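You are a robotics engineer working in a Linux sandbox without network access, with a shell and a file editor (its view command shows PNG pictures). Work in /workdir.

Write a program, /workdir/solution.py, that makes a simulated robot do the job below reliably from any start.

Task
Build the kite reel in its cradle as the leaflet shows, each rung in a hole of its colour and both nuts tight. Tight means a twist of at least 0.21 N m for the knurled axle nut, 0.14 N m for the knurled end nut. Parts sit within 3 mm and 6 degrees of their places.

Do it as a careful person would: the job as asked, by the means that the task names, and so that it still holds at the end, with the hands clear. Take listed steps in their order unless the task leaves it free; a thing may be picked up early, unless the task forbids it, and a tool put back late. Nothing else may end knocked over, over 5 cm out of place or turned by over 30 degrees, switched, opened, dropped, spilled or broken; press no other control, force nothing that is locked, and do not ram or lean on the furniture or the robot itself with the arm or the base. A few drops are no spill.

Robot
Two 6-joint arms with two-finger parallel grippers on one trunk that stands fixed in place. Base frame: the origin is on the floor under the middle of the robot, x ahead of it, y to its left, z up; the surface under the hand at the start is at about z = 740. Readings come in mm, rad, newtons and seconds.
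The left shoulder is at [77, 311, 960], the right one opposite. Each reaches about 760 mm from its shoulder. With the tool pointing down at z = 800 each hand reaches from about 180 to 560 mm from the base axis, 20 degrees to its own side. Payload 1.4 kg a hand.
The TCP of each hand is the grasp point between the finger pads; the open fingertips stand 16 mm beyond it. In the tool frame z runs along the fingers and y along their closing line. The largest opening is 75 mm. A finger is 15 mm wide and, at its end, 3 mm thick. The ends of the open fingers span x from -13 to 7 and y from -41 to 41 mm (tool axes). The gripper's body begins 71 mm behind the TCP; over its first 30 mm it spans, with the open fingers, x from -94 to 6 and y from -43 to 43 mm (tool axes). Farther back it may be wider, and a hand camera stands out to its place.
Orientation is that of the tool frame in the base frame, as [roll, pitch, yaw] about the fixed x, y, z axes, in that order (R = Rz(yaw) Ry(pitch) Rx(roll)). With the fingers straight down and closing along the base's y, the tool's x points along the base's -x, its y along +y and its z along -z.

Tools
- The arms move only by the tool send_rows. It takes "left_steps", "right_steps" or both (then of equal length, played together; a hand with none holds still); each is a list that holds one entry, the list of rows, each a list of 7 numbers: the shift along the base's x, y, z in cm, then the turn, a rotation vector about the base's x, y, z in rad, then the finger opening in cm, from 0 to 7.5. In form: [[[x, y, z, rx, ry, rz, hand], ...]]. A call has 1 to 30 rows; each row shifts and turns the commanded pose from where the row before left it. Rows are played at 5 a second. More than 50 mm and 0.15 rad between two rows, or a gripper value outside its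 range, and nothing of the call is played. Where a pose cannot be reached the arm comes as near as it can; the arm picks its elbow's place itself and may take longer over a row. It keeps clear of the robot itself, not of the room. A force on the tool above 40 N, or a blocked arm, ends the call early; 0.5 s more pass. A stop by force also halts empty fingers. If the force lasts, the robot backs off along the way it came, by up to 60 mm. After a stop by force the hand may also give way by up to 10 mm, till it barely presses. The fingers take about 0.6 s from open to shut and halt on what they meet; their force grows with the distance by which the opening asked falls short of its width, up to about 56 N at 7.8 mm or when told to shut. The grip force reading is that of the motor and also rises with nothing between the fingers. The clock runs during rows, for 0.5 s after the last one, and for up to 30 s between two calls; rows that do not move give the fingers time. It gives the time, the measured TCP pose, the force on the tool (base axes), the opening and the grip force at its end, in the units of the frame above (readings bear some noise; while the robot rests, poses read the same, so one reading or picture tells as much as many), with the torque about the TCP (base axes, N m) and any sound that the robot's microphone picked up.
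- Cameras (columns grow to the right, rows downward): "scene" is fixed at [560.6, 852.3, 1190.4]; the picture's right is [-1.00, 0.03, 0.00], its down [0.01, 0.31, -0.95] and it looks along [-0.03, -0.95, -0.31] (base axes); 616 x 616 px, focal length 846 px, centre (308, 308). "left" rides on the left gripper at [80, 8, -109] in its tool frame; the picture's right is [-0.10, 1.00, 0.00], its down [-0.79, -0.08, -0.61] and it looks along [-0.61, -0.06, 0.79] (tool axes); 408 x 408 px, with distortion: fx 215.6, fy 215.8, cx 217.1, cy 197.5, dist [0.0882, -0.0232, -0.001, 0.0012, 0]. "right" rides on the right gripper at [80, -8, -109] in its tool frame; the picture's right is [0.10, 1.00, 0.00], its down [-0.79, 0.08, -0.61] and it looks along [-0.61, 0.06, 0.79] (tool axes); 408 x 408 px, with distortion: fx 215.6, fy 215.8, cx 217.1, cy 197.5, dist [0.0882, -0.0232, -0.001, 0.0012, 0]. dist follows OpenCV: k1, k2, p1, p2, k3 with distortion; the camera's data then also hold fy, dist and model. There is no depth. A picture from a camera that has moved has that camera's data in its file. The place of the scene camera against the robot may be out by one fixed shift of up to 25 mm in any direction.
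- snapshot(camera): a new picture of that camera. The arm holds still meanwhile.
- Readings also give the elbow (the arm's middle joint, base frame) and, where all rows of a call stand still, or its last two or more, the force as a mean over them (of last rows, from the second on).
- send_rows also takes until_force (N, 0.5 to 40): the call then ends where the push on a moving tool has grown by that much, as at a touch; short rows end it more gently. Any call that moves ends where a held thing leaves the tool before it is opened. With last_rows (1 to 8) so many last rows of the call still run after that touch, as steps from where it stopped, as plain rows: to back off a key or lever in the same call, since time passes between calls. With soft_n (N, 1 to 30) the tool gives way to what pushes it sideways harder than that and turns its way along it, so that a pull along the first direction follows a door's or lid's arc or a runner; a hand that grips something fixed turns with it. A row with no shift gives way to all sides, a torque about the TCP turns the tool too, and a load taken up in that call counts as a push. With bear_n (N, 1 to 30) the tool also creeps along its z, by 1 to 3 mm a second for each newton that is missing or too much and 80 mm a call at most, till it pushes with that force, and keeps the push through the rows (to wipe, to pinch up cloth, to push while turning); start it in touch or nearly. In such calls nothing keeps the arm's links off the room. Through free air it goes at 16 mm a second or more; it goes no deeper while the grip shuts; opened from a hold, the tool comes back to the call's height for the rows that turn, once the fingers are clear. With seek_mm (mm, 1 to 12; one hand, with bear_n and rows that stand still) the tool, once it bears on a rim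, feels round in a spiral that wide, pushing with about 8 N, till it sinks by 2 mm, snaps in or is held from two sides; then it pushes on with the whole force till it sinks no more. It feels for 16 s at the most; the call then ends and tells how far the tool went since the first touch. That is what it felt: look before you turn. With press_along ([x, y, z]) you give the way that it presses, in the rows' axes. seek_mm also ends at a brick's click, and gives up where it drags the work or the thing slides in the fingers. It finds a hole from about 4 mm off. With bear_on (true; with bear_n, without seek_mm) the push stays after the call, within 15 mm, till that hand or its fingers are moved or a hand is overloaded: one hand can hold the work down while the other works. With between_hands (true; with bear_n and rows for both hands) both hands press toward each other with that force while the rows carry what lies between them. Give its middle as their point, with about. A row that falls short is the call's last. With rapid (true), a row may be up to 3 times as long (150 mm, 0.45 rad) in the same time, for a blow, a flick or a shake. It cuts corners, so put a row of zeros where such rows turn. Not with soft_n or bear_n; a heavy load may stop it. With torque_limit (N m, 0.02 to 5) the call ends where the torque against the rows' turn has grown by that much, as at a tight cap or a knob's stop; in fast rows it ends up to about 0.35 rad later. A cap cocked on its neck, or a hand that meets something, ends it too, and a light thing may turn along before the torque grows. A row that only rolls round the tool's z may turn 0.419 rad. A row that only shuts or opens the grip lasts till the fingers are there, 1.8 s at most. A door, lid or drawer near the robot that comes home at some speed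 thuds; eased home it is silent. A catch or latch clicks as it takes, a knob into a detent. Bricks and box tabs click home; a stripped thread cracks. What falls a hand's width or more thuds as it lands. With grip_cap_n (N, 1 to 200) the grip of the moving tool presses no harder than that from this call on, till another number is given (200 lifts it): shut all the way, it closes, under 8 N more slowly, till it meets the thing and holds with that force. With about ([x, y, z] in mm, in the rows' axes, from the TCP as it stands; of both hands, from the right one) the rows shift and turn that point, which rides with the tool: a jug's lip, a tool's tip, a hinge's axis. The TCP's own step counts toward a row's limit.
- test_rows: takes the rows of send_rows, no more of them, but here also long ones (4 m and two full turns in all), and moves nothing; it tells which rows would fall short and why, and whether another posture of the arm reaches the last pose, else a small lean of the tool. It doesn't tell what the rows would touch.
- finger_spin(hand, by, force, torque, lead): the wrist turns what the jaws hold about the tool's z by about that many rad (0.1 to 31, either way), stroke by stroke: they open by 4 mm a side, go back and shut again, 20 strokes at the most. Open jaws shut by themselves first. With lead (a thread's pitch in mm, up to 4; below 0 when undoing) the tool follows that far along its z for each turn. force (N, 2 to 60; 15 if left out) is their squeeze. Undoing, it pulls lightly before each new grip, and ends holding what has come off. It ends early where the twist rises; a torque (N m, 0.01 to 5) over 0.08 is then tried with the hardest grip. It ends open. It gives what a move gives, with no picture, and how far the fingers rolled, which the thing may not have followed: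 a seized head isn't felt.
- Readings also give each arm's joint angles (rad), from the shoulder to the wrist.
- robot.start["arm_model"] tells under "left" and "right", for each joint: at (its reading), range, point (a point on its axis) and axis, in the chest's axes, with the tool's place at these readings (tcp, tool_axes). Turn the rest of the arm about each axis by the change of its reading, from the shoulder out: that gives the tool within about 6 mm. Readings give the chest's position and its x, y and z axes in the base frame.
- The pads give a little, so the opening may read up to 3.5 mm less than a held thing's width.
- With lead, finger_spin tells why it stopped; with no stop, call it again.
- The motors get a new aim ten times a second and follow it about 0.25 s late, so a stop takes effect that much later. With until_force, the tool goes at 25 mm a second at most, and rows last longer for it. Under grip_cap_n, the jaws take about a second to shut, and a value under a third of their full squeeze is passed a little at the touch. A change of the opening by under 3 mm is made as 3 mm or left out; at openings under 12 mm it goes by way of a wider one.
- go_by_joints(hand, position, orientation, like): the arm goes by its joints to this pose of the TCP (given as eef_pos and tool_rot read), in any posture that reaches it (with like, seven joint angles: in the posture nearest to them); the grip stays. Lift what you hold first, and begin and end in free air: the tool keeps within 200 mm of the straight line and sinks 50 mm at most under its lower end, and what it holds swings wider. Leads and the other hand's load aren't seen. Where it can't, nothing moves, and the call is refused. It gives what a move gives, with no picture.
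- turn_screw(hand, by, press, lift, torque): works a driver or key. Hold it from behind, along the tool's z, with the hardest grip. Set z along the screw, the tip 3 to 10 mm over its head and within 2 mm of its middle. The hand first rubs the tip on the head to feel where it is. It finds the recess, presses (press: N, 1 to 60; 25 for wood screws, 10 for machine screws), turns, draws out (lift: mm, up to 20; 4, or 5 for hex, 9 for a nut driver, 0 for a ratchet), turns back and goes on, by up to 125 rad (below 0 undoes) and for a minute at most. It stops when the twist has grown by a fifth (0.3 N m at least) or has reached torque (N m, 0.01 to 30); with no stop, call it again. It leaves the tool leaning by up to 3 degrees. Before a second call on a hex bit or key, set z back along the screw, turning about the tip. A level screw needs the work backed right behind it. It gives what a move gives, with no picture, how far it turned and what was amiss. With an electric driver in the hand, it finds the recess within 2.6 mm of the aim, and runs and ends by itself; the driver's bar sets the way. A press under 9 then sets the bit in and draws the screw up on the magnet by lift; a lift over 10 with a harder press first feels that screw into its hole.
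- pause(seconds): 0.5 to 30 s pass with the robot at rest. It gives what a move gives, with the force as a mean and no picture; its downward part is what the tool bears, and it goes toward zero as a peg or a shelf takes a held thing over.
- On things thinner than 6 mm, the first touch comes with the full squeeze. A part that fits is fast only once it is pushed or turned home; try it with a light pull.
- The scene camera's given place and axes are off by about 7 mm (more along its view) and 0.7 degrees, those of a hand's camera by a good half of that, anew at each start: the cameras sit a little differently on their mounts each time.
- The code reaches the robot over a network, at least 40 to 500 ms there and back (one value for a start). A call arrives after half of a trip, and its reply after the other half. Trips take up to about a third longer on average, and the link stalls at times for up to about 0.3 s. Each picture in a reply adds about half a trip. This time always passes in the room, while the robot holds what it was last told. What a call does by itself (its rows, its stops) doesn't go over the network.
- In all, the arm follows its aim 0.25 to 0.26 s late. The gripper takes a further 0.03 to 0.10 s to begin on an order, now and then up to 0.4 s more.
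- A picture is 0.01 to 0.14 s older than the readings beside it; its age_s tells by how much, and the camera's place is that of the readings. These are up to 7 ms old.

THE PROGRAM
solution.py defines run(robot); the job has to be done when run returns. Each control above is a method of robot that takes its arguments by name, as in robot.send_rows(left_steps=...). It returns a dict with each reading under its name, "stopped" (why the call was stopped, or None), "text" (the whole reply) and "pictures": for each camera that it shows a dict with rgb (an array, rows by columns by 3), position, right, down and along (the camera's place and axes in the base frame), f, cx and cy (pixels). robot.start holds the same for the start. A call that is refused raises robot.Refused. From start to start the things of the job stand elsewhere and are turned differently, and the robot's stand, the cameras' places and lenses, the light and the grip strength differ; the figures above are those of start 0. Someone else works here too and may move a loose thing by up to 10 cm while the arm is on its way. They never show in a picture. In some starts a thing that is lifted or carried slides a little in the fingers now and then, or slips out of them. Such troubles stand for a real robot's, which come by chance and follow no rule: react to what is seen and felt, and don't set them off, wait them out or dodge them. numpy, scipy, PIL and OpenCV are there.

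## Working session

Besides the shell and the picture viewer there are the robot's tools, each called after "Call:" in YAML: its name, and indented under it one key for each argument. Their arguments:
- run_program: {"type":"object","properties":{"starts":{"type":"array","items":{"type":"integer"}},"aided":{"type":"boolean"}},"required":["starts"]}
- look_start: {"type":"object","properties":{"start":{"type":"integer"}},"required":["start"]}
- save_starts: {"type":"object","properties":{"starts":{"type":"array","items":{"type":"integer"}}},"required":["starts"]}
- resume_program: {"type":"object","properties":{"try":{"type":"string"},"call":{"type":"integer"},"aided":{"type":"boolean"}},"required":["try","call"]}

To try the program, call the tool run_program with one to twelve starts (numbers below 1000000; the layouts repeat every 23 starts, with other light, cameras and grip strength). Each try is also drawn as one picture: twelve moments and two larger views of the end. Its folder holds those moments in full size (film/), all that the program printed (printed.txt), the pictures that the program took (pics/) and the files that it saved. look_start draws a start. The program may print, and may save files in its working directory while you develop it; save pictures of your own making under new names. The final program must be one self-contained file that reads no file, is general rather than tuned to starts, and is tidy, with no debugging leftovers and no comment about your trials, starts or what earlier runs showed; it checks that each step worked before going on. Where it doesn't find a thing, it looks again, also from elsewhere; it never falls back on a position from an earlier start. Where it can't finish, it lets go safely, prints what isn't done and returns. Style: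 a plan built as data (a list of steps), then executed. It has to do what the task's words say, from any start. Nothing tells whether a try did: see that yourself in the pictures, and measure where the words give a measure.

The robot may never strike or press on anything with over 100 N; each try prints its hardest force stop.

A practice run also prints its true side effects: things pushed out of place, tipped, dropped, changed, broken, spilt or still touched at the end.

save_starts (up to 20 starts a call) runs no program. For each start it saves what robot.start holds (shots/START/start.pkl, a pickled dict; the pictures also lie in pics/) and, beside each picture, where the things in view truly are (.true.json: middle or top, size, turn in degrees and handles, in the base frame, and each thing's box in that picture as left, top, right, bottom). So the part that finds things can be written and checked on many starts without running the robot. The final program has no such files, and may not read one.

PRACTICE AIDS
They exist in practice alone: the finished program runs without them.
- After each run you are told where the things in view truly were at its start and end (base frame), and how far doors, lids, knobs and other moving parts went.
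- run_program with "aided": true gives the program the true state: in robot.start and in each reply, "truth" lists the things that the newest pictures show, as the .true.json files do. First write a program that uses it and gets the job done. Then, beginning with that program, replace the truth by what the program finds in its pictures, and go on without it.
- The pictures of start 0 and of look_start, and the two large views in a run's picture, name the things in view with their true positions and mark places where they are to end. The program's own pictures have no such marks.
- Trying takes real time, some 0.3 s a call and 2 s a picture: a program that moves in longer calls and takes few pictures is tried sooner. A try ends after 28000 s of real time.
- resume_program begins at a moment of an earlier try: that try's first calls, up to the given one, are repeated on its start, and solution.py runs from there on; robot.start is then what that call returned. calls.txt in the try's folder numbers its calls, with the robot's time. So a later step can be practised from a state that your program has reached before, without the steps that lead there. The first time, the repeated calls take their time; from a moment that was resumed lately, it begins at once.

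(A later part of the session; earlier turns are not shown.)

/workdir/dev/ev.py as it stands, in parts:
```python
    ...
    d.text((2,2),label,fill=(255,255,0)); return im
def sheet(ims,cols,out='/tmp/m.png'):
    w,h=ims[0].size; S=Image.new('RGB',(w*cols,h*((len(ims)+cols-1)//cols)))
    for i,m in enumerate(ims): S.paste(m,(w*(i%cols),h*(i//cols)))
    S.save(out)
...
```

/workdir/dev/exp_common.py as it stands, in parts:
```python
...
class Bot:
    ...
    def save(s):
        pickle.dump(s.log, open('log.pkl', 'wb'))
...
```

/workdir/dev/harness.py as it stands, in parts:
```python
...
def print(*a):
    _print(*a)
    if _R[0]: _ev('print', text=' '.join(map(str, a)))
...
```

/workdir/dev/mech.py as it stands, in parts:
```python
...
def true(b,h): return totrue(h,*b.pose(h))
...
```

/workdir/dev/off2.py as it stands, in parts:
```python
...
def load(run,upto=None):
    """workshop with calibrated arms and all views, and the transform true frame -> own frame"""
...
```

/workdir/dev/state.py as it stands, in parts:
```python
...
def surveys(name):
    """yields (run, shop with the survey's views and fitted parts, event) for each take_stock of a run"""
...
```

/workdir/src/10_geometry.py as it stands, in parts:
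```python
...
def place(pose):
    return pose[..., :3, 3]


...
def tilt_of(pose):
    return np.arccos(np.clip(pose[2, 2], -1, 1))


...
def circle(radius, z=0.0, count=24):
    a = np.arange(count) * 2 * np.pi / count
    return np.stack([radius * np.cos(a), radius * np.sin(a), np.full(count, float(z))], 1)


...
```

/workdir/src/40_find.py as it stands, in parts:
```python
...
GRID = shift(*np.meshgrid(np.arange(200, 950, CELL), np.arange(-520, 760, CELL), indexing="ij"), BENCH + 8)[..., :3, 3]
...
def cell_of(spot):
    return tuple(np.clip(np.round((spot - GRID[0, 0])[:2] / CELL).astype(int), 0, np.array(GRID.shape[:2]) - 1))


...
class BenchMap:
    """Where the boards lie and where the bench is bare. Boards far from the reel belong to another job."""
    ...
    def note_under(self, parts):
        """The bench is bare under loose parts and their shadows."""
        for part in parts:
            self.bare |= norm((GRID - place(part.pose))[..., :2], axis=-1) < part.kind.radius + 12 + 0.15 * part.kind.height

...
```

```bash
cd /workdir && cat src/75_handling*
```

```text
# ----------------------------------------------------------------------------
# Taking parts and putting them in
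# ----------------------------------------------------------------------------
CLEAR_OF_ENTRY = 7.0
HOME = 1.1
# Ways in which a part may have slipped in the fingers: along the tool's x and z, and round the closing line.
SLIPS = [(0, 0, 0), (5, 3, 0), (-5, -3, 0), (9, 6, 0), (-10, -7, 0), (-3, 5, 0),
         *((x, z, swing) for x, z in ((0, 0), (4, 2.5)) for swing in (14, -14, 28, -28))]


def go_to(shop, arm, tool, without=None):
    q, possible = arm.model.solve(tool, spare=0.0)
    if not possible:
        raise Trouble(f"the {arm.hand} arm cannot reach that far")
    arm.travel(q, shop.cloud(arm, without))


def recheck(shop, part, views, spread, anchored=True):
    """Corrects a part's pose by new views; false if it doesn't show there."""
    subject = Subject(part.kind.drums, part.pose, spread, shop.screens(part), (9,))
    fit_poses(views, [subject], anchored)
    there = agreement(subject) > 0.25
    part.pose = subject.pose if there else part.pose
    return there


def follow(shop, part, tool, views):
    """The tool's pose, shifted as far as the views correct the part's; None if they don't show it."""
    before, upright = place(part.pose), tilt_of(part.pose) < 0.1
    spread = leeway(2.5, 2.0, 0.5, 1.0 * (part.kind is CHEEK) + 1e-3) if upright else leeway(2.5, 2.5, 5)
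    if not recheck(shop, part, views, spread):
        return None
    return shift(place(part.pose) - before) @ tool


def hover_over(shop, arm, part, tool):
    """Brings the hand near a part and looks; returns the view and the tool's corrected pose.

    A part that doesn't show is lost, unless other views have found it there again since."""
    shop.park(shop.other(arm))
    go_to(shop, arm, drawn(tool, *HOVER), part)
    view = arm.look()
    seen = follow(shop, part, tool, [view])
    if seen is None and not any(norm(spot - place(part.pose)) < 4 for spot in shop.unseen):
        shop.unseen.append(place(part.pose))
        raise Lost(f"the {part.kind.name} is no longer where it was")
    return view, tool if seen is None else seen


def squared(grasp):
    """The grasp that a part comes to when flat pads close on it."""
    swing = nudge(np.r_[0, 0, 0, np.cross(grasp[:3, 2], unit(grasp[:3, 2] * [1, 0, 1]))])
    return shift(place(grasp)) @ swing @ shift(-place(grasp)) @ grasp


def close_on(shop, choice, first, tool, fussy):
    """Brings the fingers from above round a part, looking again, and shuts them. A thin or lying part is pinched on its bed."""
    arm, part, kind = choice.arm, choice.part, choice.part.kind
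    for _ in range(3):
        reached = arm.model.solve(way_in(tool), spare=1.0)[1].all()
        if fussy and (not reached or norm(rotation_between(tool, part.pose @ choice.grip)) > rad(9)):
            raise Unhandy(f"the grip does not suit the {kind.name} as it lies")
        arm.sync()
        arm.slide(drawn(tool, 0, 8))
        arm.settle(tool, step=6, within=1.2)
        seen = follow(shop, part, tool, [arm.look(), first])
        tool = tool if seen is None else seen
        if seen is None or norm((place(arm.tool) - place(tool)) * [1, 1, 0.7]) < 2.0:
            break
    if kind.thin and not release_height(kind, choice.grip) or kind in RUNGS.values() and on_its_side(part.pose):
        arm.slide(drawn(arm.aimed, 0, -3.5), hold=1)
    arm.set_fingers(0, grip_cap_n=kind.squeeze)
    if not -4.0 < arm.gap - kind.width < 3.0:
        raise Lost(f"the fingers did not close on the {kind.name}")
    if fussy and over(arm.tool, tool) > 3.5 + kind.height / 12:
        raise Unhandy(f"the fingers closed too high on the {kind.name}")


def take(shop, choice):
    """Grips a part and lifts it. A grip that turns out poor is given up, unless it is tried again for want of a better."""
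    arm, part, planned = choice.arm, choice.part, choice.part.pose @ choice.grip
    arm.set_fingers(choice.opening)
    first, tool = hover_over(shop, arm, part, planned)
    shop.tried.append(planned)
    try:
        close_on(shop, choice, first, tool, fussy=repeats(shop, planned) == 1)
    except Trouble:
        bedded(part)
        arm.set_fingers(choice.opening)
        arm.slide(drawn(tool, *HOVER), hold=1)
        raise
    part.pose = part.pose @ turn(X, np.pi * (choice.grip[2, 0] > 0))
    grasp = inverse(arm.tool) @ part.pose
    arm.load, arm.grasp = part, grasp if part.kind.thin else squared(grasp)
    arm.grasp[1, 3] = 0.0
    arm.slide(drawn(arm.aimed, 0, 32), step=7)


def drag(shop, way):
    """Pulls a flat part along, under the shut fingertips or with the foot of the load."""
    arm, part = way.arm, way.part
    arm.set_fingers(0)
    tools = hover_over(shop, arm, part, way.tools[0])[1] @ inverse(way.tools[0]) @ way.tools
    for height in (20, 0) if arm.load else (6,):
        arm.settle(drawn(tools[0], 0, height), within=1.5)
    part.pose = shift(way.pull) @ part.pose
    poses = [arm.aimed, *drawn(tools, 0, 0 if arm.load else -9)]
    arm.play(arm.model.solve(np.vstack([line(a, b, 7) for a, b in zip(poses, poses[1:])]))[0], hold=1)
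    arm.slide(drawn(arm.aimed, 0, 35), hold=1)


def watch(shop, arm, mark):
    """Brings the other arm's camera to see the load and the mark under it, across this arm's line of sight."""
    watcher, kind = shop.other(arm), arm.load.kind
    skin = kind.skin[kind.skin[:, 2] < 25 - kind.height / 2]
    rim = skin[norm(skin[:, :2], axis=1) > 0.55 * min(kind.drums[0].radius, 16)]
    rim = carry(arm.tool @ arm.grasp, rim[::1 + len(rim) // 25])
    below = mark + circle(6, count=6)
    middle = (mark + place(arm.tool @ arm.grasp)) / 2
    watcher.set_fingers(0)
    q = watcher.viewpoints(middle + np.r_[np.eye(3), -np.eye(3)] * max(35, kind.radius), (160, 340),
                           rad([-22 if kind.thin else 10, 48 if kind is CHEEK else 35]), watcher.bearing(mark) + rad([-70, 70]), roll=0.3, count=9000)
    eyes = place(watcher.model.tool(q) @ watcher.model.mount)
    screens = [solid.at(arm.tool) for solid in hand_solids(arm.hand, arm.gap)] + shop.screens()[:-1]
    screens = [solid for solid in screens if solid.distance(mark) < 150]
    seen = [1 - np.mean([np.any([solid.hides(eyes, point, 1.0) for solid in screens], 0) for point in points], 0) for points in (rim, below)]
    rays, own = unit((eyes - mark) * [1, 1, 0]), unit((place(arm.tool @ arm.model.mount) - mark) * [1, 1, 0])
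    merit = seen[0] * (seen[1] + 0.1) * np.abs(np.cross(rays, own)[:, 2]) / norm(eyes - mark, axis=1)
    merit *= np.minimum(unit(eyes - mark)[:, 2], 0.55) if kind is CHEEK else 1
    cloud = shop.cloud(watcher)
    for batch in np.array_split(q[np.argsort(-merit)], len(q) // 100 + 1) if len(q) else ():
        free = batch[watcher.clearance(batch, cloud) > 27]
        if len(free):
            return watcher.travel(free[0], cloud)
    raise Trouble(f"the {watcher.hand} camera finds no place to watch from")


def seated(arm, seat):
    """The tool's pose, near its present one, that stands the load upright on the seat."""
    kind, held = arm.load.kind, arm.tool @ arm.grasp
    swing = np.cross(held[:3, 2], [0, 0, 1])
    swing = unit(swing) * max(tilt_of(held) - rad(1.2), 0)
    swing[2] = ((yaw_of(seat) - yaw_of(held) + np.pi / 8) % (np.pi / 4) - np.pi / 8) * (kind is CHEEK)
    tool, foot = nudge(np.r_[0, 0, 0, swing]) @ arm.tool, shift(0, 0, -kind.height / 2)
    return shift(place(seat @ foot) - place(tool @ arm.grasp @ foot)) @ tool


def pad_axes(arm):
    """In the load's frame, the turn about its axis that brings its y onto the fingers' closing line."""
    return turn(Z, np.arctan2(-arm.grasp[1, 0], arm.grasp[1, 1]))


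def play_in_hand(arm):
    """A gripped part may slide along the pads and swing about their closing line, but hardly across them."""
    return np.kron(np.eye(2), pad_axes(arm)[:3, :3]) @ np.diag([2.5, 0.35, 2.0, *rad([1.2, 3, 2 * (arm.load.kind is CHEEK) + 1e-3])])


def locate_load(shop, arm, seat, views):
    """Corrects the grasp by what the views show of the load; returns the seat's pose as they see it."""
    kind, middle, fits = arm.load.kind, place(arm.grasp), []
    screens = views[0].own_hand + (shop.screens() if seat.marks is RINGS else [])
    for x, z, swing in SLIPS:
        grasp = shift(middle * [1, 0, 1] + [x, 0, z]) @ turn(Y, rad(swing)) @ shift(-middle) @ arm.grasp
        held = Subject(kind.drums, arm.tool @ grasp, play_in_hand(arm), screens, (0 if kind.thin else 9, 9))
        marks = Subject(seat.marks, shop.disc, leeway(2.5, 1.0, 0.1, 2) if seat.marks is RINGS else leeway(3, 0.5, 0.1), screens, (9,))
        fit_poses(views, [held, marks])
        fits.append((agreement(held), held.pose, marks.pose))
        if fits[0][0] > (0.68 if kind.thin else 0.52):
            break
    score, held, reel = max(fits, key=lambda fit: fit[0] + 0.1 * (fit is fits[0]))
    if score < 0.2:
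        raise Trouble(f"the {kind.name} does not show in the fingers")
    arm.grasp = inverse(arm.tool) @ held
    return reel @ inverse(shop.disc) @ seat.pose


def line_up(shop, arm, seat, offset):
    """Hovers the load over its entry as both cameras see it; returns the seat's pose as they see it."""
    for _ in range(4):
        pose = shift(offset) @ locate_load(shop, arm, seat, [arm.look(), shop.other(arm).look()])
        entry = drawn(seated(arm, pose), 0, seat.rise)
        if tilt_of(arm.tool @ arm.grasp) > rad(11):
            raise Trouble(f"the {arm.load.kind.name} has swung in the fingers")
        near = norm((place(entry) - place(arm.tool))[:2]) < 3 and norm(rotation_between(entry, arm.tool)) < rad(2.5)
        arm.sync()
        arm.slide(drawn(entry, 0, CLEAR_OF_ENTRY + 3), step=6)
        arm.sync()
        arm.slide(drawn(entry, 0, CLEAR_OF_ENTRY - 3 * near), step=4, hold=1)
        if near:
            break
    arm.sync()
    return pose


def lower(arm, goal, snags):
    """Lowers the load toward the goal till it catches, gently past the snags; returns how far short it stays."""
    stops = np.r_[np.subtract(snags, 4), np.subtract(snags, 8), -3]
    while (left := over(arm.tool, goal)) > HOME:
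        height = over(arm.aimed, goal)
        if left - height > (2.8 if np.abs(stops - height).min() < 3 else 4.5):
            break
        arm.slide(drawn(goal, 0, max(height - 16, -3, *stops[stops < height - 1.5])), step=6)
    return left


def stir(arm, size, press):
    """Presses the load down while circling it once and twisting it to and fro."""
    middle = drawn(arm.aimed, 0, over(arm.tool, arm.aimed) - press)
    axis, phase = shift(place(middle @ arm.grasp)), np.linspace(0, 2 * np.pi, 8)
    ring = shift(size * np.cos(phase), size * np.sin(phase), 0) @ axis @ turn(Z, rad(1.5 * size) * np.sin(phase)) @ inverse(axis)
    arm.play(arm.model.solve(np.vstack([ring @ middle, [middle]]))[0])
    arm.slide(drawn(middle, 0, min(press - 2, over(arm.tool, middle))))


def work_in(arm, goal, snags):
    """Lowers the load and works it free where it catches; returns how far short of the goal it stays."""
    pin = arm.load.kind in RUNGS.values()
    left, sizes = lower(arm, goal, snags), [1.5] if pin else [1.5, 2.5]
    while left > HOME and sizes:
        size = sizes.pop(0)
        stir(arm, size, 4 + 2 * size * (left < snags[0] - 10))
        before, left = left, lower(arm, goal, snags)
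        sizes = [1.5, 2.5] if left < before - 8 else sizes
    if pin and left > 2.5:
        arm.slide(drawn(arm.aimed, 0, over(arm.tool, arm.aimed) + 1.5))
        arm.feel_for_hole()
    return over(arm.tool, goal)


def is_home(shop, arm, seat, left, release):
    """Whether a load that stays that far short of its goal is in; the cameras judge where a catch feels much the same."""
    if seat.marks is AXLE or release > 0 or left > 8:
        return left <= (HOME if arm.load.kind is CHEEK else np.clip(seat.snags[-1] - release - 9, 3.5, 8))
    arm.slide(drawn(arm.aimed, 0, max(over(arm.tool, arm.aimed) - 0.5, 0)), hold=1)
    pose = locate_load(shop, arm, seat, [arm.look(), shop.other(arm).look()])
    return over(arm.tool @ arm.grasp, pose) < min(3.2, 0.55 * seat.rise)


def let_go(arm, pose):
    """Opens the fingers on a part that rests at the pose, and draws them away."""
    part, arm.load = arm.load, None
    part.pose = pose
    arm.set_fingers(min(part.kind.width + 12, 75))
    arm.sync()
    arm.slide(drawn(arm.tool, *RETREAT), hold=1)
    return part


def insert(shop, arm, seat, tool):
    """Carries the load to its seat with the tool turned that way and works it in; returns its pose there."""
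    kind = arm.load.kind
    hover = drawn(tool, 0, seat.rise + CLEAR_OF_ENTRY - release_height(kind, inverse(arm.grasp)))
    go_to(shop, arm, drawn(hover, 0, 10 if arm.model.solve(drawn(hover, 0, 10))[1] else 3))
    arm.slide(hover, step=4, hold=1)
    watch(shop, arm, place(seat.pose) + [0, 0, seat.rise - kind.height / 2])
    for offset in np.vstack([np.zeros((2, 3)), circle(1.3, count=3)]):
        pose = line_up(shop, arm, seat, offset)
        release = release_height(kind, inverse(arm.grasp))
        upright, snags = drawn(seated(arm, pose), 0, release), np.subtract(seat.snags, release)
        for aside, spin in zip([np.zeros(3), *circle(1.2, count=5)[[0, 2, 4, 1, 3]]], rad([0, 1.5, -1.5, 3, -3, 0])):
            goal = shift(aside) @ pose @ turn(Z, spin) @ inverse(pose) @ upright
            left = work_in(arm, goal, snags)
            if is_home(shop, arm, seat, left, release):
                return seat.pose @ turn(Z, rotation_between(seat.pose, pose)[2])
            if left > snags[0] - 16:
                break
            arm.slide(drawn(goal, 0, left + 9), step=5)
        arm.slide(drawn(goal, 0, snags[0] + CLEAR_OF_ENTRY + 2), step=7, hold=1)
    raise Trouble(f"the {kind.name} does not go in")


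def withdraw(arm, seat):
    """Draws a load that is on its way into the seat straight up and out."""
    away = place(arm.tool @ arm.grasp) - place(seat.pose)
    if norm(away[:2]) < 12 and away[2] < seat.rise + CLEAR_OF_ENTRY:
        arm.slide(drawn(arm.aimed, 0, seat.rise + CLEAR_OF_ENTRY + 2 - away[2]), step=7, hold=1)


def put(shop, arm, seat):
    """Puts the load in its seat and lets go. Where that fails, the hand comes again with another heading."""
    kind, steps = arm.load.kind, np.arange(len(HEADINGS))
    shunned = np.where(steps % (len(steps) // kind.turns) > 0, np.inf, 0)
    for _ in range(3):
        tools, cost = seating_costs(arm, kind, inverse(arm.grasp), seat, shop.cloud(arm))
        best = (cost + shunned).argmin()
        if np.isinf(cost + shunned).all():
            break
        try:
            pose = insert(shop, arm, seat, tools[best])
        except Lost:
            raise
        except Trouble as trouble:
            print(f"Backing off, as {trouble}.")
        else:
            return let_go(arm, pose)
        withdraw(arm, seat)
        shop.park(shop.other(arm))
        shunned += np.maximum(20 - 3 * np.abs((steps - best + 36) % 72 - 36), 0)
    raise Trouble(f"the {kind.name} cannot be seated from this grip")


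def sits(shop, part, views, sure=0.25):
    """Whether the views show the part upright at the height it should have. Notes how the reel has turned."""
    screens = shop.screens(part)
    seen = Subject(part.kind.drums, part.pose, leeway(1.5, 3, 2), screens)
    rings = Subject(RINGS, shop.disc, leeway(2, 1, 0.1, 2), screens)
    fit_poses(views, [seen, rings] if part.kind in RUNGS.values() else [seen], anchored=False)
    if part.kind in RUNGS.values() and agreement(rings) > 0.4:
        shop.disc = shop.disc @ turn(Z, rotation_between(shop.disc, rings.pose)[2])
    return agreement(seen) > sure and abs(over(seen.pose, part.pose)) < 3.5 and tilt_of(seen.pose) < rad(7)


def centre_on(shop, arm, nut, stroke):
    """Brings the open fingers round a nut on the axle and finds its middle from both ends of the stroke."""
    middle, spread = len(stroke) // 2, leeway(3, 2.5, 0.3)
    go_to(shop, arm, drawn(nut.pose @ stroke[middle], *HOVER), nut)
    views = [arm.look()]
    if not recheck(shop, nut, views, spread):
        raise Lost(f"the {nut.kind.name} is not on the axle")
    arm.settle(nut.pose @ stroke[middle], step=8, within=1.5)
    for swing in (stroke[middle:], stroke[::-1]):
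        arm.play(arm.model.solve(nut.pose @ swing[1:])[0], hold=1)
        views.append(arm.look())
    recheck(shop, nut, views, spread, anchored=False)
    nut.pose = shift(place(nut.pose)) @ turn(Z, yaw_of(nut.pose))
    arm.settle(nut.pose @ stroke[0], step=4, within=1.0, tries=2)


def wring(arm, nut, stroke, thread, firm):
    """Grips a nut anew and turns it, quickly over the whole stroke or firmly and slowly; true if it resists."""
    way = arm.model.solve(nut.pose @ stroke)[0]
    back = way[np.abs(way - arm.aim).sum(1).argmin()::-1]
    arm.play([arm.aim, *back, way[0]], [nut.kind.width + 11] * (len(back) + 1) + [0], grip_cap_n=thread.squeeze * (1 if firm else 0.66))
    if abs(arm.gap - nut.kind.width) > 4:
        raise Lost(f"the fingers did not close on the {nut.kind.name}")
    angles = STROKE_STEP * (np.arange(1, 21) / 4 if firm else np.arange(1, len(stroke)))
    sunk = np.minimum(thread.pitch * angles / (2 * np.pi), max(nut.pose[2, 3] - DISC_TOP - thread.height, 0))
    tools = shift(0, 0, -sunk) @ nut.pose @ turn(Z, -angles) @ stroke[0]
    nut.pose = shift(0, 0, -sunk[-1]) @ nut.pose
    try:
        arm.play(arm.model.solve(tools)[0], torque_limit=thread.twist * (1 if firm else 0.72))
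    except Stopped as stop:
        return "torque" in str(stop)
    return False


def tighten(shop, nut, thread):
    """Turns a nut down its thread till it resists three strokes in a row, the last two with the full twist."""
    floor = DISC_TOP + thread.height
    arm, stroke = choose_strokes(shop, nut, max(nut.pose[2, 3] - floor, 0))
    if arm is None:
        raise Trouble(f"no arm can turn the {nut.kind.name}")
    arm.set_fingers(nut.kind.width + 11)
    centre_on(shop, arm, nut, stroke)
    turns = (1.2 * max(nut.pose[2, 3] - floor, 0) + 1.5) / thread.pitch
    resisted, strokes_left = 0, 2 * np.pi * turns / (STROKE_STEP * (len(stroke) - 1))
    try:
        while resisted < 3 and strokes_left > -4:
            firm = resisted > 0 or strokes_left <= 0
            resisted = resisted + 1 if wring(arm, nut, stroke, thread, firm) else 0
            strokes_left -= (resisted == 0) * (0.4 if firm else 1)
    finally:
        arm.set_fingers(nut.kind.width + 11)
        arm.sync()
        arm.slide(drawn(arm.tool, *HOVER), hold=1)
    nut.pose[2, 3] = floor
    return resisted == 3 and sits(shop, nut, [arm.look()])


def bare_spots(shop, arm, radius, reach):
    """Bare spots of the bench for a part of that radius, the near and roomy ones within reach first, all some way apart."""
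    spots, room = GRID[::3, ::3].reshape(-1, 3) * [1, 1, 0] + [0, 0, BENCH], shop.bench.room(shop.standing())[::3, ::3].ravel()
    out = norm((spots - place(arm.model.base))[:, :2], axis=1)
    remote = norm(spots - place(arm.tool), axis=1) + 3 * np.maximum(radius + 35 - room, 0) + 3 * np.maximum(out - reach, 0)
    remote[(room < radius + 8) | (norm((spots - place(shop.disc))[:, :2], axis=1) > 400)] = np.inf
    while np.isfinite(remote.min()):
        spot = spots[remote.argmin()]
        yield spot
        remote[norm(spots - spot, axis=1) < 30] = np.inf


def set_down(shop, arm, suits=None):
    """Puts the load back, or else on a bare spot that suits.

    A rung, or a part that lay on its side, is laid across the arm's line, as only so can a hand take it and stand it up."""
    part, kind, cloud = arm.load, arm.load.kind, shop.cloud(arm)
    lay = kind in RUNGS.values() or on_its_side(part.pose)
    stance = turn(Y, np.pi / 2 * lay) @ inverse(pad_axes(arm))
    grip, middle = stance @ inverse(arm.grasp), lowest(kind, stance)
    drop = max(0, 2.5 - middle - carry(grip, np.vstack([s.corners for s in arm.solids()[:2]]))[:, 2].min())
    bare = bare_spots(shop, arm, max(kind.radius, lay * kind.height / 2), 430 if lay else 620)
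    spots = ((spot + [0, 0, middle], drop) for spot in islice(bare, 25))
    if suits is None and not lay and tilt_of(part.pose) < 0.1:
        spots = chain([(place(part.pose), 1.0)], spots)
    for spot, drop in spots:
        tools = shift(spot + [0, 0, drop]) @ HEADINGS @ grip
        cost = strain(arm, way_down(tools, 10), cloud, kind.width + 12)
        cost += 40 * lay * (turn(Z, -arm.bearing(spot)) @ HEADINGS)[:, 0, 0] ** 2
        tool, pose = tools[cost.argmin()], shift(spot) @ HEADINGS[cost.argmin()] @ stance
        if np.isfinite(cost.min()) and (suits is None or suits(pose)):
            go_to(shop, arm, drawn(tool, 0, 20))
            arm.settle(drawn(tool, 0, 10))
            lower(arm, tool, [4])
            return bedded(let_go(arm, pose))
    raise Trouble(f"there is no room to set the {kind.name} down")


def pull_near(shop, part, will_do):
    """Pulls a flat part to a pose that will do, as far as there is a way. A nut is raked, as it tips under the fingertips."""
    rake = None if part.kind.thin else choose_rake(shop, part, will_do)
    if rake:
        take(shop, rake)
    for _ in range(4):
        way = choose_drag(shop, part, [rake.arm] if rake else shop.arms, will_do)
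        if way is None:
            break
        drag(shop, way)
        shop.find_again(part)
        if will_do(part.pose):
            break
    if rake:
        shop.find_again(set_down(shop, rake.arm))


def bring_near(shop, part, suits):
    """Carries a part to a pose that suits, if there is a way; a flat one that no hand can lift is pulled nearer first."""
    if part.kind.height < 20 and choose(shop, [part]) is None:
        pull_near(shop, part, lambda pose: handy(shop, part.kind, None, pose) or suits(pose))
    choice = None if suits(part.pose) else choose(shop, [part])
    if choice:
        take(shop, choice)
        shop.find_again(set_down(shop, choice.arm, suits))
```

```bash
cd /workdir && cat src/80_plan* src/90_run*; cat dev/harness.py; cat dev/cfg.json
```

```text
# ----------------------------------------------------------------------------
# The plan
# ----------------------------------------------------------------------------
ATTEMPTS = 7


@dataclass
class Fit:
    """Puts a part on the axle or into a hole, its middle at that height over the bottom cheek."""
    kind: Kind
    height: float
    hole: int = None
    begun: bool = False

    def __str__(self):
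        return f"fit the {self.kind.name}" + ("" if self.hole is None else f" in hole {self.hole}")

    def seat(self, disc):
        foot = DISC_TOP + self.height - self.kind.height / 2
        if self.hole is not None:
            return Seat(disc @ shift(HOLES[self.hole] + [0, 0, self.height]), [DISC_TOP - foot], RINGS)
        snags = [level - foot for level in (AXLE_TOP, AXLE_SHOULDER, PIN_TOP) if level > foot + 4 and (level != PIN_TOP or self.kind is CHEEK)]
        return Seat(disc @ shift(0, 0, self.height), snags or [AXLE_TOP - foot], SLEEVED_AXLE if foot > AXLE_TOP - 20 else AXLE)

    def fetch(self, shop, seat):
        """Takes a loose part of the kind in a way that suits the seat; returns the arm and the part."""
        if not shop.loose(self.kind):
            raise Lost(f"no {self.kind.name} is to be seen")
        choice = choose(shop, shop.loose(self.kind), seat)
        if choice is None:
            bring_near(shop, shop.loose(self.kind)[0], partial(handy, shop, self.kind, seat))
            choice = choose(shop, shop.loose(self.kind), seat)
        if choice is None:
            raise Trouble(f"no arm can bring the {self.kind.name} to its place")
        take(shop, choice)
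        return choice.arm, choice.part

    def do(self, shop):
        """On a repeat, a part that is missing from the bench is first looked for in the seat."""
        seat = self.seat(shop.disc)
        part = Part(self.kind, seat.pose, fitted=True)
        if self.begun and self.kind in shop.missing() and sits(shop, part, shop.inspect(place(seat.pose)), sure=0.4):
            return shop.parts.append(part)
        arm, part = self.fetch(shop, seat)
        self.begun = True
        try:
            put(shop, arm, seat)
            part.fitted = sits(shop, part, [each.look() for each in shop.arms if each is arm or seat.marks is not RINGS])
        except Lost as trouble:
            print(f"Looking for it, as {trouble}.")
            part.pose = seat.pose
        shop.park(shop.other(arm))
        shop.park(arm)
        part.fitted = part.fitted or sits(shop, part, shop.inspect(place(seat.pose)), sure=0.36)
        if not part.fitted:
            raise Lost(f"the {self.kind.name} does not sit in its place")


@dataclass
class Tighten:
    """Turns a nut down its thread to about that height, till it takes that twist from fingers with that squeeze."""
    kind: Kind
    height: float
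    pitch: float
    twist: float
    squeeze: float

    def __str__(self):
        return f"tighten the {self.kind.name}"

    def do(self, shop):
        nut = next(part for part in shop.parts if part.kind is self.kind)
        tight = tighten(shop, nut, self)
        for arm in shop.arms:
            shop.park(arm)
        if not tight:
            raise Trouble(f"the {self.kind.name} does not get tight")


@dataclass
class Gather:
    """Brings parts nearer while the reel is still low, where they would be out of reach at their turn."""
    fits: list

    def __str__(self):
        return "gather the far parts"

    def do(self, shop):
        for k, fit in enumerate(self.fits):
            later = copy(shop)
            later.parts = [part for part in shop.parts if all(part.kind is not done.kind for done in self.fits[:k])]
            later.parts += [Part(done.kind, done.seat(shop.disc).pose, True) for done in self.fits[:k]]
            for part in shop.loose(fit.kind) if fit.hole is None else ():
                suits = partial(handy, later, fit.kind, fit.seat(shop.disc))
                if not suits(part.pose):
                    bring_near(shop, part, suits)


def make_plan(disc):
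    """The leaflet's steps. The far holes come first, as the hand has to pass over the near ones."""
    holes = np.argsort(-carry(disc, HOLES)[:, 0])
    steps = [
        Fit(HUB, 25.0),
        *(Fit(RUNGS[HOLE_COLOURS[hole]], 24.3, hole) for hole in holes),
        Fit(CHEEK, 61.0),
        Fit(STEEL, 74.3),
        Fit(AXLE_NUT, 90.3),
        Tighten(AXLE_NUT, 83.3, pitch=1.25, twist=0.27, squeeze=50),
        Fit(GUARD, 92.8),
        Fit(SLEEVE, 130.3),
        Fit(NYLON, 167.3),
        Fit(END_NUT, 186.3),
        Tighten(END_NUT, 180.3, pitch=1.0, twist=0.185, squeeze=42),
    ]
    return [Gather([step for step in steps if isinstance(step, Fit)]), *steps]


def stand_down(shop):
    """Sets down what is held and parks both arms. One may have to wait for the other to get out of its way."""
    first, second = sorted(shop.arms, key=lambda arm: arm.load is not None)
    with suppress(Trouble):
        shop.park(first)
    for arm in (second, first):
        if arm.load:
            set_down(shop, arm)
        shop.park(arm)


def carry_out(shop, step):
    """Does a step; after trouble it clears the hands, looks over the bench anew where that may help and tries again."""
    in_doubt = False
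    for attempt in range(ATTEMPTS):
        try:
            if attempt:
                stand_down(shop)
            if in_doubt:
                shop.survey_again()
            return step.do(shop)
        except Trouble as trouble:
            print(f"Could not {step} yet: {trouble}.")
            in_doubt = not isinstance(trouble, Unhandy)
    if not isinstance(step, Gather):
        raise Trouble(f"{ATTEMPTS} tries to {step} failed")
    stand_down(shop)


def run(robot):
    shop, to_do = Workshop(robot), ["find the reel and its parts"]
    try:
        for arm in shop.arms:
            shop.park(arm)
        for arm in shop.arms:
            shop.calibrate_arm(arm)
        shop.take_stock()
        to_do = make_plan(shop.disc)
        while to_do:
            carry_out(shop, to_do[0])
            del to_do[0]
        print("The reel is built.")
    except Exception as trouble:
        print(f"Stopped: {trouble}. Not done: {'; '.join(map(str, to_do))}.")
        with suppress(Trouble, robot.Refused):
            stand_down(shop)


# ---- dev harness (not part of the final program) ----
import pickle as _pk, time as _tm, traceback as _tb, os as _os, json as _js, sys as _sys, copy as _cp, functools as _ft
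_EV = []; _CK = {}; _R = [None]
class _Rec:
    def __init__(s, robot, n=0):
        s._r = robot; s.start = robot.start; s.Refused = robot.Refused; s.log = {n: ('start', {}, s.strip(robot.start))}; s.n = n
    def strip(s, rep):
        d = {k: v for k, v in rep.items() if k != 'text' or rep.get('stopped') or 'icrophone' in v or 'ound' in v or 'out of reach' in v}
        if 'pictures' in d: d['pictures'] = {c: dict(p, rgb=cv2.imencode('.png', np.asarray(p['rgb']))[1]) for c, p in d['pictures'].items()}
        return d
    def __getattr__(s, name):
        if name.startswith('__'): raise AttributeError(name)
        def call(**kw):
            rep = getattr(s._r, name)(**kw); s.n += 1
            s.log[s.n] = (name, kw, s.strip(rep))
            if 'text' in s.log[s.n][2]: _ev('text', text=rep['text'])
            return rep
        return call
def _ev(what, **kw): _EV.append(dict(kw, what=what, n=_R[0].n))
def _name(drums):
    return 'rings' if drums is RINGS else 'axle' if drums is AXLE else next((k.name for k in KIT if k.drums is drums), '?')
def _wrap(owner, name, after):
    f = owner[name] if isinstance(owner, dict) else getattr(owner, name)
    @_ft.wraps(f)
    def g(*a, **k):
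        n0 = _R[0].n if _R[0] else 0
        try: r = f(*a, **k)
        except Exception as e:
            _ev('raise', fn=name, text=repr(e), n0=n0); raise
        after(r, n0, *a, **k); return r
    if isinstance(owner, dict): owner[name] = g
    else: setattr(owner, name, g)
def _looked(v, n0, arm): v.n = _R[0].n; _ev('view', hand=arm.hand, gap=v.gap, slack=v.slack)
_wrap(Arm, 'look', _looked)
_print = print
def print(*a):
    _print(*a)
    if _R[0]: _ev('print', text=' '.join(map(str, a)))
_fit = fit_poses
def fit_poses(views, subjects, anchored=True):
    before = [s.pose for s in subjects]; _fit(views, subjects, anchored)
    if _sys._getframe(1).f_code.co_name != 'examine': _ev('fit', fn=_sys._getframe(1).f_code.co_name, views=[v.n for v in views], anchored=anchored, subjects=[
        dict(name=_name(s.drums), before=b, pose=s.pose, spread=s.spread, search=s.search, support=s.support, score=agreement(s), screens=[(x.corners.astype('f4'), x.faces.astype('f4')) for x in s.screens]) for s, b in zip(subjects, before)])
_G = globals()
_wrap(_G, 'lower', lambda r, n0, arm, goal, snags: _ev('lower', left=r, n0=n0, goal=goal, snags=snags, hand=arm.hand))
_wrap(_G, 'work_in', lambda r, n0, *a: _ev('work_in', left=r))
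_wrap(_G, 'take', lambda r, n0, shop, c: _ev('take', n0=n0, hand=c.arm.hand, name=c.part.kind.name, gap=c.arm.gap, grasp=c.arm.grasp, cost=c.cost, pose=c.part.pose, grip=c.grip))
_wrap(_G, 'sits', lambda r, n0, *a, **k: _ev('sits', ok=r))
_wrap(_G, 'is_home', lambda r, n0, *a: _ev('home', ok=r))
_wrap(_G, 'tighten', lambda r, n0, *a: _ev('tighten', ok=r, n0=n0))
_wring = wring; _PROBED = set()
def wring(arm, nut, stroke, thread, firm):
    if nut.kind.name not in _PROBED and _CFG.get('probe'): _PROBED.add(nut.kind.name); _ev('probe', stopped=_wring(arm, nut, stroke, thread, True))
    return _wring(arm, nut, stroke, thread, firm)
_wrap(_G, 'watch', lambda r, n0, *a: _ev('watch', n0=n0))
_wrap(_G, 'drag', lambda r, n0, shop, w: _ev('drag', n0=n0, tools=w.tools, pull=w.pull, name=w.part.kind.name, hand=w.arm.hand))
_wrap(_G, 'insert', lambda r, n0, *a: _ev('insert', n0=n0))
_wrap(_G, 'bring_near', lambda r, n0, shop, part, s: _ev('bring', n0=n0, name=part.kind.name))
_wrap(Workshop, 'find_again', lambda r, n0, shop, part: _ev('found', n0=n0, was=part.pose, parts=[(p.kind.name, p.pose) for p in shop.loose(part.kind)]))
_wrap(_G, 'put', lambda r, n0, *a: _ev('put', n0=n0))
_wrap(_G, 'set_down', lambda r, n0, *a: _ev('set_down', n0=n0))
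_wrap(Workshop, 'take_stock', lambda r, n0, shop: _ev('stock', n0=n0, parts=[(p.kind.name, p.pose, p.fitted) for p in shop.parts], missing=[k.name for k in shop.missing()]))
def _state(shop):
    return dict(disc=shop.disc, bench=vars(shop.bench), parts=[(p.kind.name, p.pose, p.fitted) for p in shop.parts],
                arms={a.hand: dict(errors=a.model.errors, wood=a.model.wood, mount=a.model.read_mount, slack=a.slack, opening=a.opening) for a in shop.arms})
def _restore(robot, st):
    shop = Workshop.__new__(Workshop); shop.arms = []; shop.views = []; shop.unseen = []; shop.tried = []; shop.disc = st['disc']
    shop.bench = BenchMap.__new__(BenchMap); vars(shop.bench).update(st['bench'])
    if 'room' in st['bench']: shop.bench.bare = vars(shop.bench).pop('room') > 0
    shop.parts = [Part({k.name: k for k in KIT}[n], p, fitted=f) for n, p, f in st['parts']]
    for h in ('right', 'left'):
        a = Arm.__new__(Arm); d = st['arms'][h]; a.robot, a.hand, a.model, a.load, a.grasp, a.slack, a.opening = robot, h, ArmModel(h), None, None, d['slack'], d['opening']
        a.model.read_mount, a.model.wood = d['mount'], d['wood']; a.model.set(d['errors']); a.note(robot.start); a.sync(); shop.arms.append(a)
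    return shop
_carry_out = carry_out; _CFG = {}; _PLAN = []
class _Stop(Exception): pass
def carry_out(shop, step):
    _PLAN[:] = _PLAN or [str(s) for s in make_plan(shop.disc)]; k = _PLAN.index(str(step)) - 1
    _CK[k] = (_R[0].n, _state(shop)); _ev('step', k=k, name=str(step))
    if k >= _CFG.get('until', 99): raise _Stop()
    if k in _CFG.get('skip', ()): return
    if _CFG.get('once'): 
        try: return step.do(shop)
        except Trouble as e: print('TROUBLE', step, e); raise _Stop()
    return _carry_out(shop, step)
_run = run
def run(robot):
    _CFG.update(_BUILD_CFG); t = _tm.process_time()
    try:
        if 'resume' in _CFG:
            n, st = _pk.load(open('/workdir/runs/%s/ckpt.pkl' % _CFG['resume'], 'rb'))[_CFG['from']]
            _R[0] = rec = _Rec(robot, n); shop = _restore(rec, st); _PLAN[:] = map(str, make_plan(_pk.load(open('/workdir/runs/%s/ckpt.pkl' % _CFG['resume'], 'rb'))[0][1]['disc']))
            if 'exec' in _CFG: exec(open(_CFG['exec']).read(), dict(_G, shop=shop, robot=rec))
            for step in make_plan(_pk.load(open('/workdir/runs/%s/ckpt.pkl' % _CFG['resume'], 'rb'))[0][1]['disc'])[_CFG['from'] + 1:]: carry_out(shop, step)
        else:
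            _R[0] = rec = _Rec(robot); _run(rec)
    except _Stop: pass
    except Exception: print(_tb.format_exc()[-900:])
    print('calls', rec.n, 'cpu %.0f' % (_tm.process_time() - t), 'last step', max(_CK, default=None))
    _pk.dump(rec.log, open('log.pkl', 'wb')); _pk.dump(_EV, open('ev.pkl', 'wb')); _pk.dump(_CK, open('ckpt.pkl', 'wb'))
{}
```

```bash
cd /workdir && cat /tmp/a15.py; cat dev/state.py; ls runs/028_start109 runs/028_start109/film | head -40; cat runs/028_start109/printed.txt
```

```text
import sys; __file__='x'; exec(open('/workdir/dev/fake.py').read())
for name in sys.argv[2:]:
    r,shop,e=next(surveys(name)); shop.bench=BenchMap(shop.views,shop.disc); shop.bench.note_under(shop.parts)
    img=np.zeros(GRID.shape[:2]+(3,),np.uint8); img[...,0]=shop.bench.ours*160+shop.bench.theirs*80; img[...,1]=shop.bench.cradle*160; img[...,2]=shop.bench.bare*90
    for p in shop.parts: cv2.circle(img,tuple(int(x) for x in cell_of(place(p.pose))[::-1]),int(p.kind.radius/4),(255,255,0))
    Image.fromarray(img[25:175,20:270]).resize((375,225),0).save('/tmp/map_%s.png'%name)
    if sys.argv[1]!='maps': dry(shop,name,eval(sys.argv[1]))
# restores the workshop of a logged run at a call number, with the load in hand
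__name__='x'; _argv=sys.argv if 'sys' in dir() else None
exec(open('/workdir/dev/ev.py').read())
H=open('/workdir/dev/harness.py').read(); exec(H[H.index('def _restore'):H.index('_carry_out = carry_out')])
def state(name,n):
    r=Run(name); k=max(k for k in r.ck if r.ck[k][0]<=n); m=n
    while 'left_eef_pos' not in r.log[m][2]: m-=1
    shop=_restore(Fake(r.log[m][2]),r.ck[k][1])
    T=[e for e in r.ev if e['what']=='take' and r.ck[k][0]<=e['n']<=n]
    if T:
        e=T[-1]; a=[a for a in shop.arms if a.hand==e['hand']][0]
        a.load=min((p for p in shop.parts if p.kind.name==e['name']),key=lambda p:norm(place(p.pose)-place(e['pose']))); a.grasp=e['grasp']
    return r,shop,make_plan(r.disc)[k+1]
def surveys(name):
    """yields (run, shop with the survey's views and fitted parts, event) for each take_stock of a run"""
    r=Run(name); prev=0
    for e in r.ev:
        if e['what'] in('raise','step'): prev=e['n']
        if e['what']=='stock':
            ks=[k for k in r.ck if r.ck[k][0]<=e['n0']]; k=max(ks) if ks else 0; m=e['n']
            while 'left_eef_pos' not in r.log[m][2]: m-=1
            shop=_restore(Fake(r.log[m][2]),r.ck[k][1])
            for a in shop.arms: a.model=r.model[a.hand]
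            shop.views=[r.view(n) for n in r.vinfo if prev<n<=e['n0']]
            shop.parts=[Part(KN[n],p,f) for n,p,f in e['parts']]
            yield r,shop,e
def true_start(r):
    T={}
    for c in ['scene','left','right']:
        for t in json.load(open(f'/workdir/shots/{r.start%23}/pics/000_{c}.true.json'))['things']: T[(t['name'],tuple(t['centre']))]=dict(t,name=TN.get(t['name'],t['name']),at=carry(r.G,np.array([t['centre']],float))[0])
    return list(T.values())
ALL=[d.split('/')[-2] for d in sorted(glob.glob('/workdir/runs/02[14]*/ev.pkl'))]
runs/028_start109:
calls.txt
ckpt.pkl
ev.pkl
film
film.png
log.pkl
pics
printed.txt
solution.py

runs/028_start109/film:
00_0s.png
01_36s.png
02_73s.png
03_102s.png
04_168s.png
05_273s.png
06_341s.png
07_477s.png
08_594s.png
09_744s.png
10_1051s.png
11_1152s.png
Could not fit the axle nut yet: no arm can bring the axle nut to its place.
Could not fit the axle nut yet: no arm can bring the axle nut to its place.
Could not fit the axle nut yet: no arm can bring the axle nut to its place.
Could not fit the axle nut yet: no arm can bring the axle nut to its place.
Could not fit the axle nut yet: no arm can bring the axle nut to its place.
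Stopped: 5 tries to fit the axle nut failed. Not done: fit the axle nut; tighten the axle nut; fit the finger guard; fit the rubber sleeve; fit the nylon washer; fit the end nut; tighten the end nut.
calls 515 cpu 270 last step 11
```

```bash
cd /workdir && cat dev/fake.py; cat dev/brief.py; ls shots | head -40
```

```text
# ideal robot without pictures: runs the handling code's control flow offline
import os; exec(open('/workdir/dev/synth.py').read())
class Bot:
    Refused=ValueError
    def __init__(s,rep):
        s.start=rep; s.P={}; s.gap={}; s.t=0; s.n=0; s.width=None; s.sweeps=0
        for h in SIDE:
            T=shift(rep[h+'_eef_pos']); T[:3,:3]=Rotation.from_euler('xyz',rep[h+'_tool_rot']).as_matrix(); s.P[h]=T; s.gap[h]=rep[h+'_finger_gap']
    def send_rows(s,**k):
        stopped=None
        for h in SIDE:
            rows=k.get(h+'_steps',[[]])[0]; assert len(rows)<=30
            for r in rows:
                assert norm(r[:3])<=5 and norm(r[3:6])<=0.15 and 0<=r[6]<=7.5,r
                s.P[h][:3,3]+=10*np.array(r[:3]); s.P[h][:3,:3]=Rotation.from_rotvec(r[3:6]).as_matrix()@s.P[h][:3,:3]; s.gap[h]=r[6]*10 or s.width or 0
            s.t+=0.2*len(rows)
        s.t+=0.8; s.n+=1
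        if 'torque_limit' in k:
            s.sweeps+=1; stopped='torque' if s.sweeps>20 else None
        d=dict(stopped=stopped,text='')
        for h in SIDE: d.update({h+'_eef_pos':place(s.P[h]).tolist(),h+'_tool_rot':Rotation.from_matrix(s.P[h][:3,:3]).as_euler('xyz'),h+'_finger_gap':s.gap[h],h+'_finger_force':0,h+'_moment':[0,0,0]})
        return d
class V:
    own_hand=[]
def look(arm): bot.pics+=1; return V()
Arm.look=look
def fit_poses(views,subjects,anchored=True):
    for s in subjects: s.support=np.array([[100,0.8]]*len(views))
_take=take
def take(shop,c):
    bot.width=c.part.kind.width; _take(shop,c)
_let=let_go
def let_go(arm,pose): bot.width=None; return _let(arm,pose)
_tighten=tighten
def tighten(shop,nut,th):
    bot.width=nut.kind.width; bot.sweeps=0; r=_tighten(shop,nut,th); bot.width=None; return r
Workshop.find_again=lambda shop,part: ([shop.park(a) for a in shop.arms],part)[1]
_drag=drag
def drag(shop,w):
    print('   drag',w.part.kind.name,w.arm.hand,w.pull.round(),(carry(w.tools[0],np.array([[7.3,0,14.8]]))[0]-place(w.part.pose)).round(),w.arm.load and (w.arm.load.kind.name,np.degrees([tilt_of(w.tools[k]@w.arm.grasp) for k in(0,-1)]).round(),w.arm.model.solve(w.tools[0])[0].round(2))); _drag(shop,w)
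    if w.arm.load and SLIP: w.part.pose=shift(-w.pull+unit(w.pull)*min(SLIP,norm(w.pull))+np.cross(unit(w.pull),[0,0,1])*RANDOM.choice([-15,15]))@w.part.pose
SLIP=float(os.environ.get('SLIP',0))
_sd=set_down
def set_down(shop,arm,suits=None):
    a=place(arm.load.pose); p=_sd(shop,arm,suits); print('   relay',p.kind.name,arm.hand,a.round(),place(p.pose).round()); return p
def reading(shop):
    d={}
    for a in shop.arms: d.update({a.hand+'_eef_pos':place(a.read).tolist(),a.hand+'_tool_rot':Rotation.from_matrix(a.read[:3,:3]).as_euler('xyz'),a.hand+'_finger_gap':a.gap})
    return d
def dry(shop,label='',only=None):
    global bot
    bot=Bot(reading(shop)); bot.pics=0; out=[]; t0=time.time()
    for a in shop.arms: a.robot=bot
    for k,step in enumerate(make_plan(shop.disc),-1):
        t,n=bot.t,bot.n
        if only is None or k in only:
            try: step.do(shop); out.append('%d:%d'%(k,bot.n-n)); continue
            except Trouble as e:
                out.append('%d:!%s'%(k,e))
                for a in shop.arms: a.load=None
                bot.width=None
        if isinstance(step,Fit):
            p=shop.loose(step.kind)[0]; p.fitted=True; p.pose=step.seat(shop.disc).pose
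        if isinstance(step,Tighten): next(p for p in shop.parts if p.kind is step.kind).pose[2,3]=DISC_TOP+step.height
    print(label,' '.join(out),'total %.0f s %d calls %d pics cpu %.0f'%(bot.t,bot.n,bot.pics,time.time()-t0),flush=True); return shop
if __file__.endswith('fake.py'):
    only=eval(sys.argv[1])
    for a in sys.argv[2:]:
        lay,dx=(a.split(',')+['0'])[:2]; dry(synth(int(lay),float(dx)),a,only)
__name__='x'; exec(open('/workdir/dev/ev.py').read())
def brief(name):
    r=Run(name); out=[]
    for e in r.ev:
        w=e['what']
        if w=='step': out.append(' %d:'%e['k']); looks=set()
        elif not out: continue
        elif w=='take': out.append(e['hand'][0])
        elif w=='fit' and e['fn']=='locate_load' and e['views'][0] not in looks: looks.add(e['views'][0]); out.append('.')
        elif w=='lower' and e['left']>1.1: out.append('%d'%round(e['left'])+',')
        elif w=='home': out.append('' if e['ok'] else 'X')
        elif w=='sits': out.append('' if e['ok'] else '[NOSIT]')
        elif w=='raise': out.append('[%s@%d]'%(e['fn'],e['n']))
        elif w in('drag','set_down','found'): out.append('<%s>'%w)
        elif w=='probe': out.append('p%d'%e['stopped'])
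        elif w=='stock': out.append('[stock]')
    print(name[4:],'L%d'%(r.start%23),''.join(out))
for pat in sys.argv[1:]:
    for d in sorted(glob.glob('/workdir/runs/%s*/ev.pkl'%pat)): brief(d.split('/')[-2])
0
1
10
11
12
13
14
15
16
17
18
19
2
20
21
22
23
24
25
26
27
28
29
3
30
31
32
33
34
35
36
37
38
39
4
5
6
7
8
9
```

```bash
cd /workdir && cat > /tmp/b1.py <<'E'
import sys; __file__='x'; exec(open('/workdir/dev/fake.py').read())
r,shop,e=next(surveys('028_start109')); shop.bench=BenchMap(shop.views,shop.disc); shop.bench.note_under(shop.parts)
for p in shop.parts: print(p.kind.name,place(p.pose).round(1), np.degrees(tilt_of(p.pose)).round())
print('disc',place(shop.disc).round(1))
for a in shop.arms: print(a.hand,place(a.model.base).round(1), np.degrees(a.model.errors[:6]).round(1))
img=np.zeros(GRID.shape[:2]+(3,),np.uint8); img[...,0]=shop.bench.ours*160+shop.bench.theirs*80; img[...,1]=shop.bench.cradle*160; img[...,2]=shop.bench.bare*90
img=np.array(Image.fromarray(img).resize((GRID.shape[1]*3,GRID.shape[0]*3),0))
for p in shop.parts:
    c=tuple(int(x)*3 for x in cell_of(place(p.pose))[::-1]); cv2.circle(img,c,int(p.kind.radius*.75),(255,255,0)); cv2.putText(img,p.kind.name[:5],c,0,0.35,(255,255,255))
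Image.fromarray(img[::-1,::-1]).save('/tmp/m.png')
E
python /tmp/b1.py; python - <<'E'
import json
for c in ['scene']:
    for t in json.load(open(f'/workdir/shots/17/pics/000_{c}.true.json'))['things']: print(t['name'],t['centre'],t.get('size'))
E
```

```text
top cheek [ 720.4 -314.8  751.5] 0.0
finger guard [766.   46.9 757.5] 0.0
rubber sleeve [636.4  22.8 775. ] 0.0
red rung [544.1  56.2 781.5] 0.0
red rung [559.  138.9 781.5] 0.0
red rung [497.5  64.3 781.5] 0.0
red rung [520.4 188.6 781.5] 0.0
green rung [566.9 180.2 781.5] 0.0
green rung [551.5  97.8 781.5] 0.0
green rung [504.  106.  781.5] 0.0
green rung [512.5 147.1 781.5] 0.0
axle nut [782.2 -75.6 747. ] 0.0
end nut [ 483.4 -183.2  749.5] 0.0
hub tube [641.2  87.4 765. ] 0.0
nylon washer [ 509.4 -368.9  757. ] 0.0
steel washer [ 526.1 -269.   757. ] 0.0
disc [ 637.3 -103.2  792.7]
right [  60.  -300.   961.1] [-0.  -0.5 -0.5 -3.3  0.7 -4.2]
left [ 74.3 291.7 962. ] [ 0.1 -0.4 -0.5 -0.2 -0.8  3.8]
red rung [503.0, 191.0, 782.0] [14.0, 14.0, 67.0]
green rung [495.0, 150.0, 782.0] [14.0, 14.0, 67.0]
red rung [480.0, 67.0, 782.0] [14.0, 14.0, 67.0]
green rung [535.0, 100.0, 782.0] [14.0, 14.0, 67.0]
red rung [543.0, 141.0, 782.0] [14.0, 14.0, 67.0]
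green rung [488.0, 109.0, 782.0] [14.0, 14.0, 67.0]
red rung [527.0, 59.0, 782.0] [14.0, 14.0, 67.0]
green rung [550.0, 182.0, 782.0] [14.0, 14.0, 67.0]
top cheek [704.0, -313.0, 752.0] [150.0, 150.0, 23.0]
hub tube [625.0, 91.0, 765.0] [21.0, 21.0, 50.0]
steel washer [509.0, -265.0, 757.0] [27.0, 27.0, 4.0]
finger guard [751.0, 50.0, 757.0] [51.0, 51.0, 5.0]
rubber sleeve [622.0, 26.0, 775.0] [27.0, 27.0, 70.0]
nylon washer [492.0, -364.0, 757.0] [21.0, 21.0, 4.0]
knurled axle nut [764.0, -73.0, 747.0] [29.0, 29.0, 14.0]
knurled end nut [466.0, -179.0, 749.0] [27.0, 27.0, 19.0]
```

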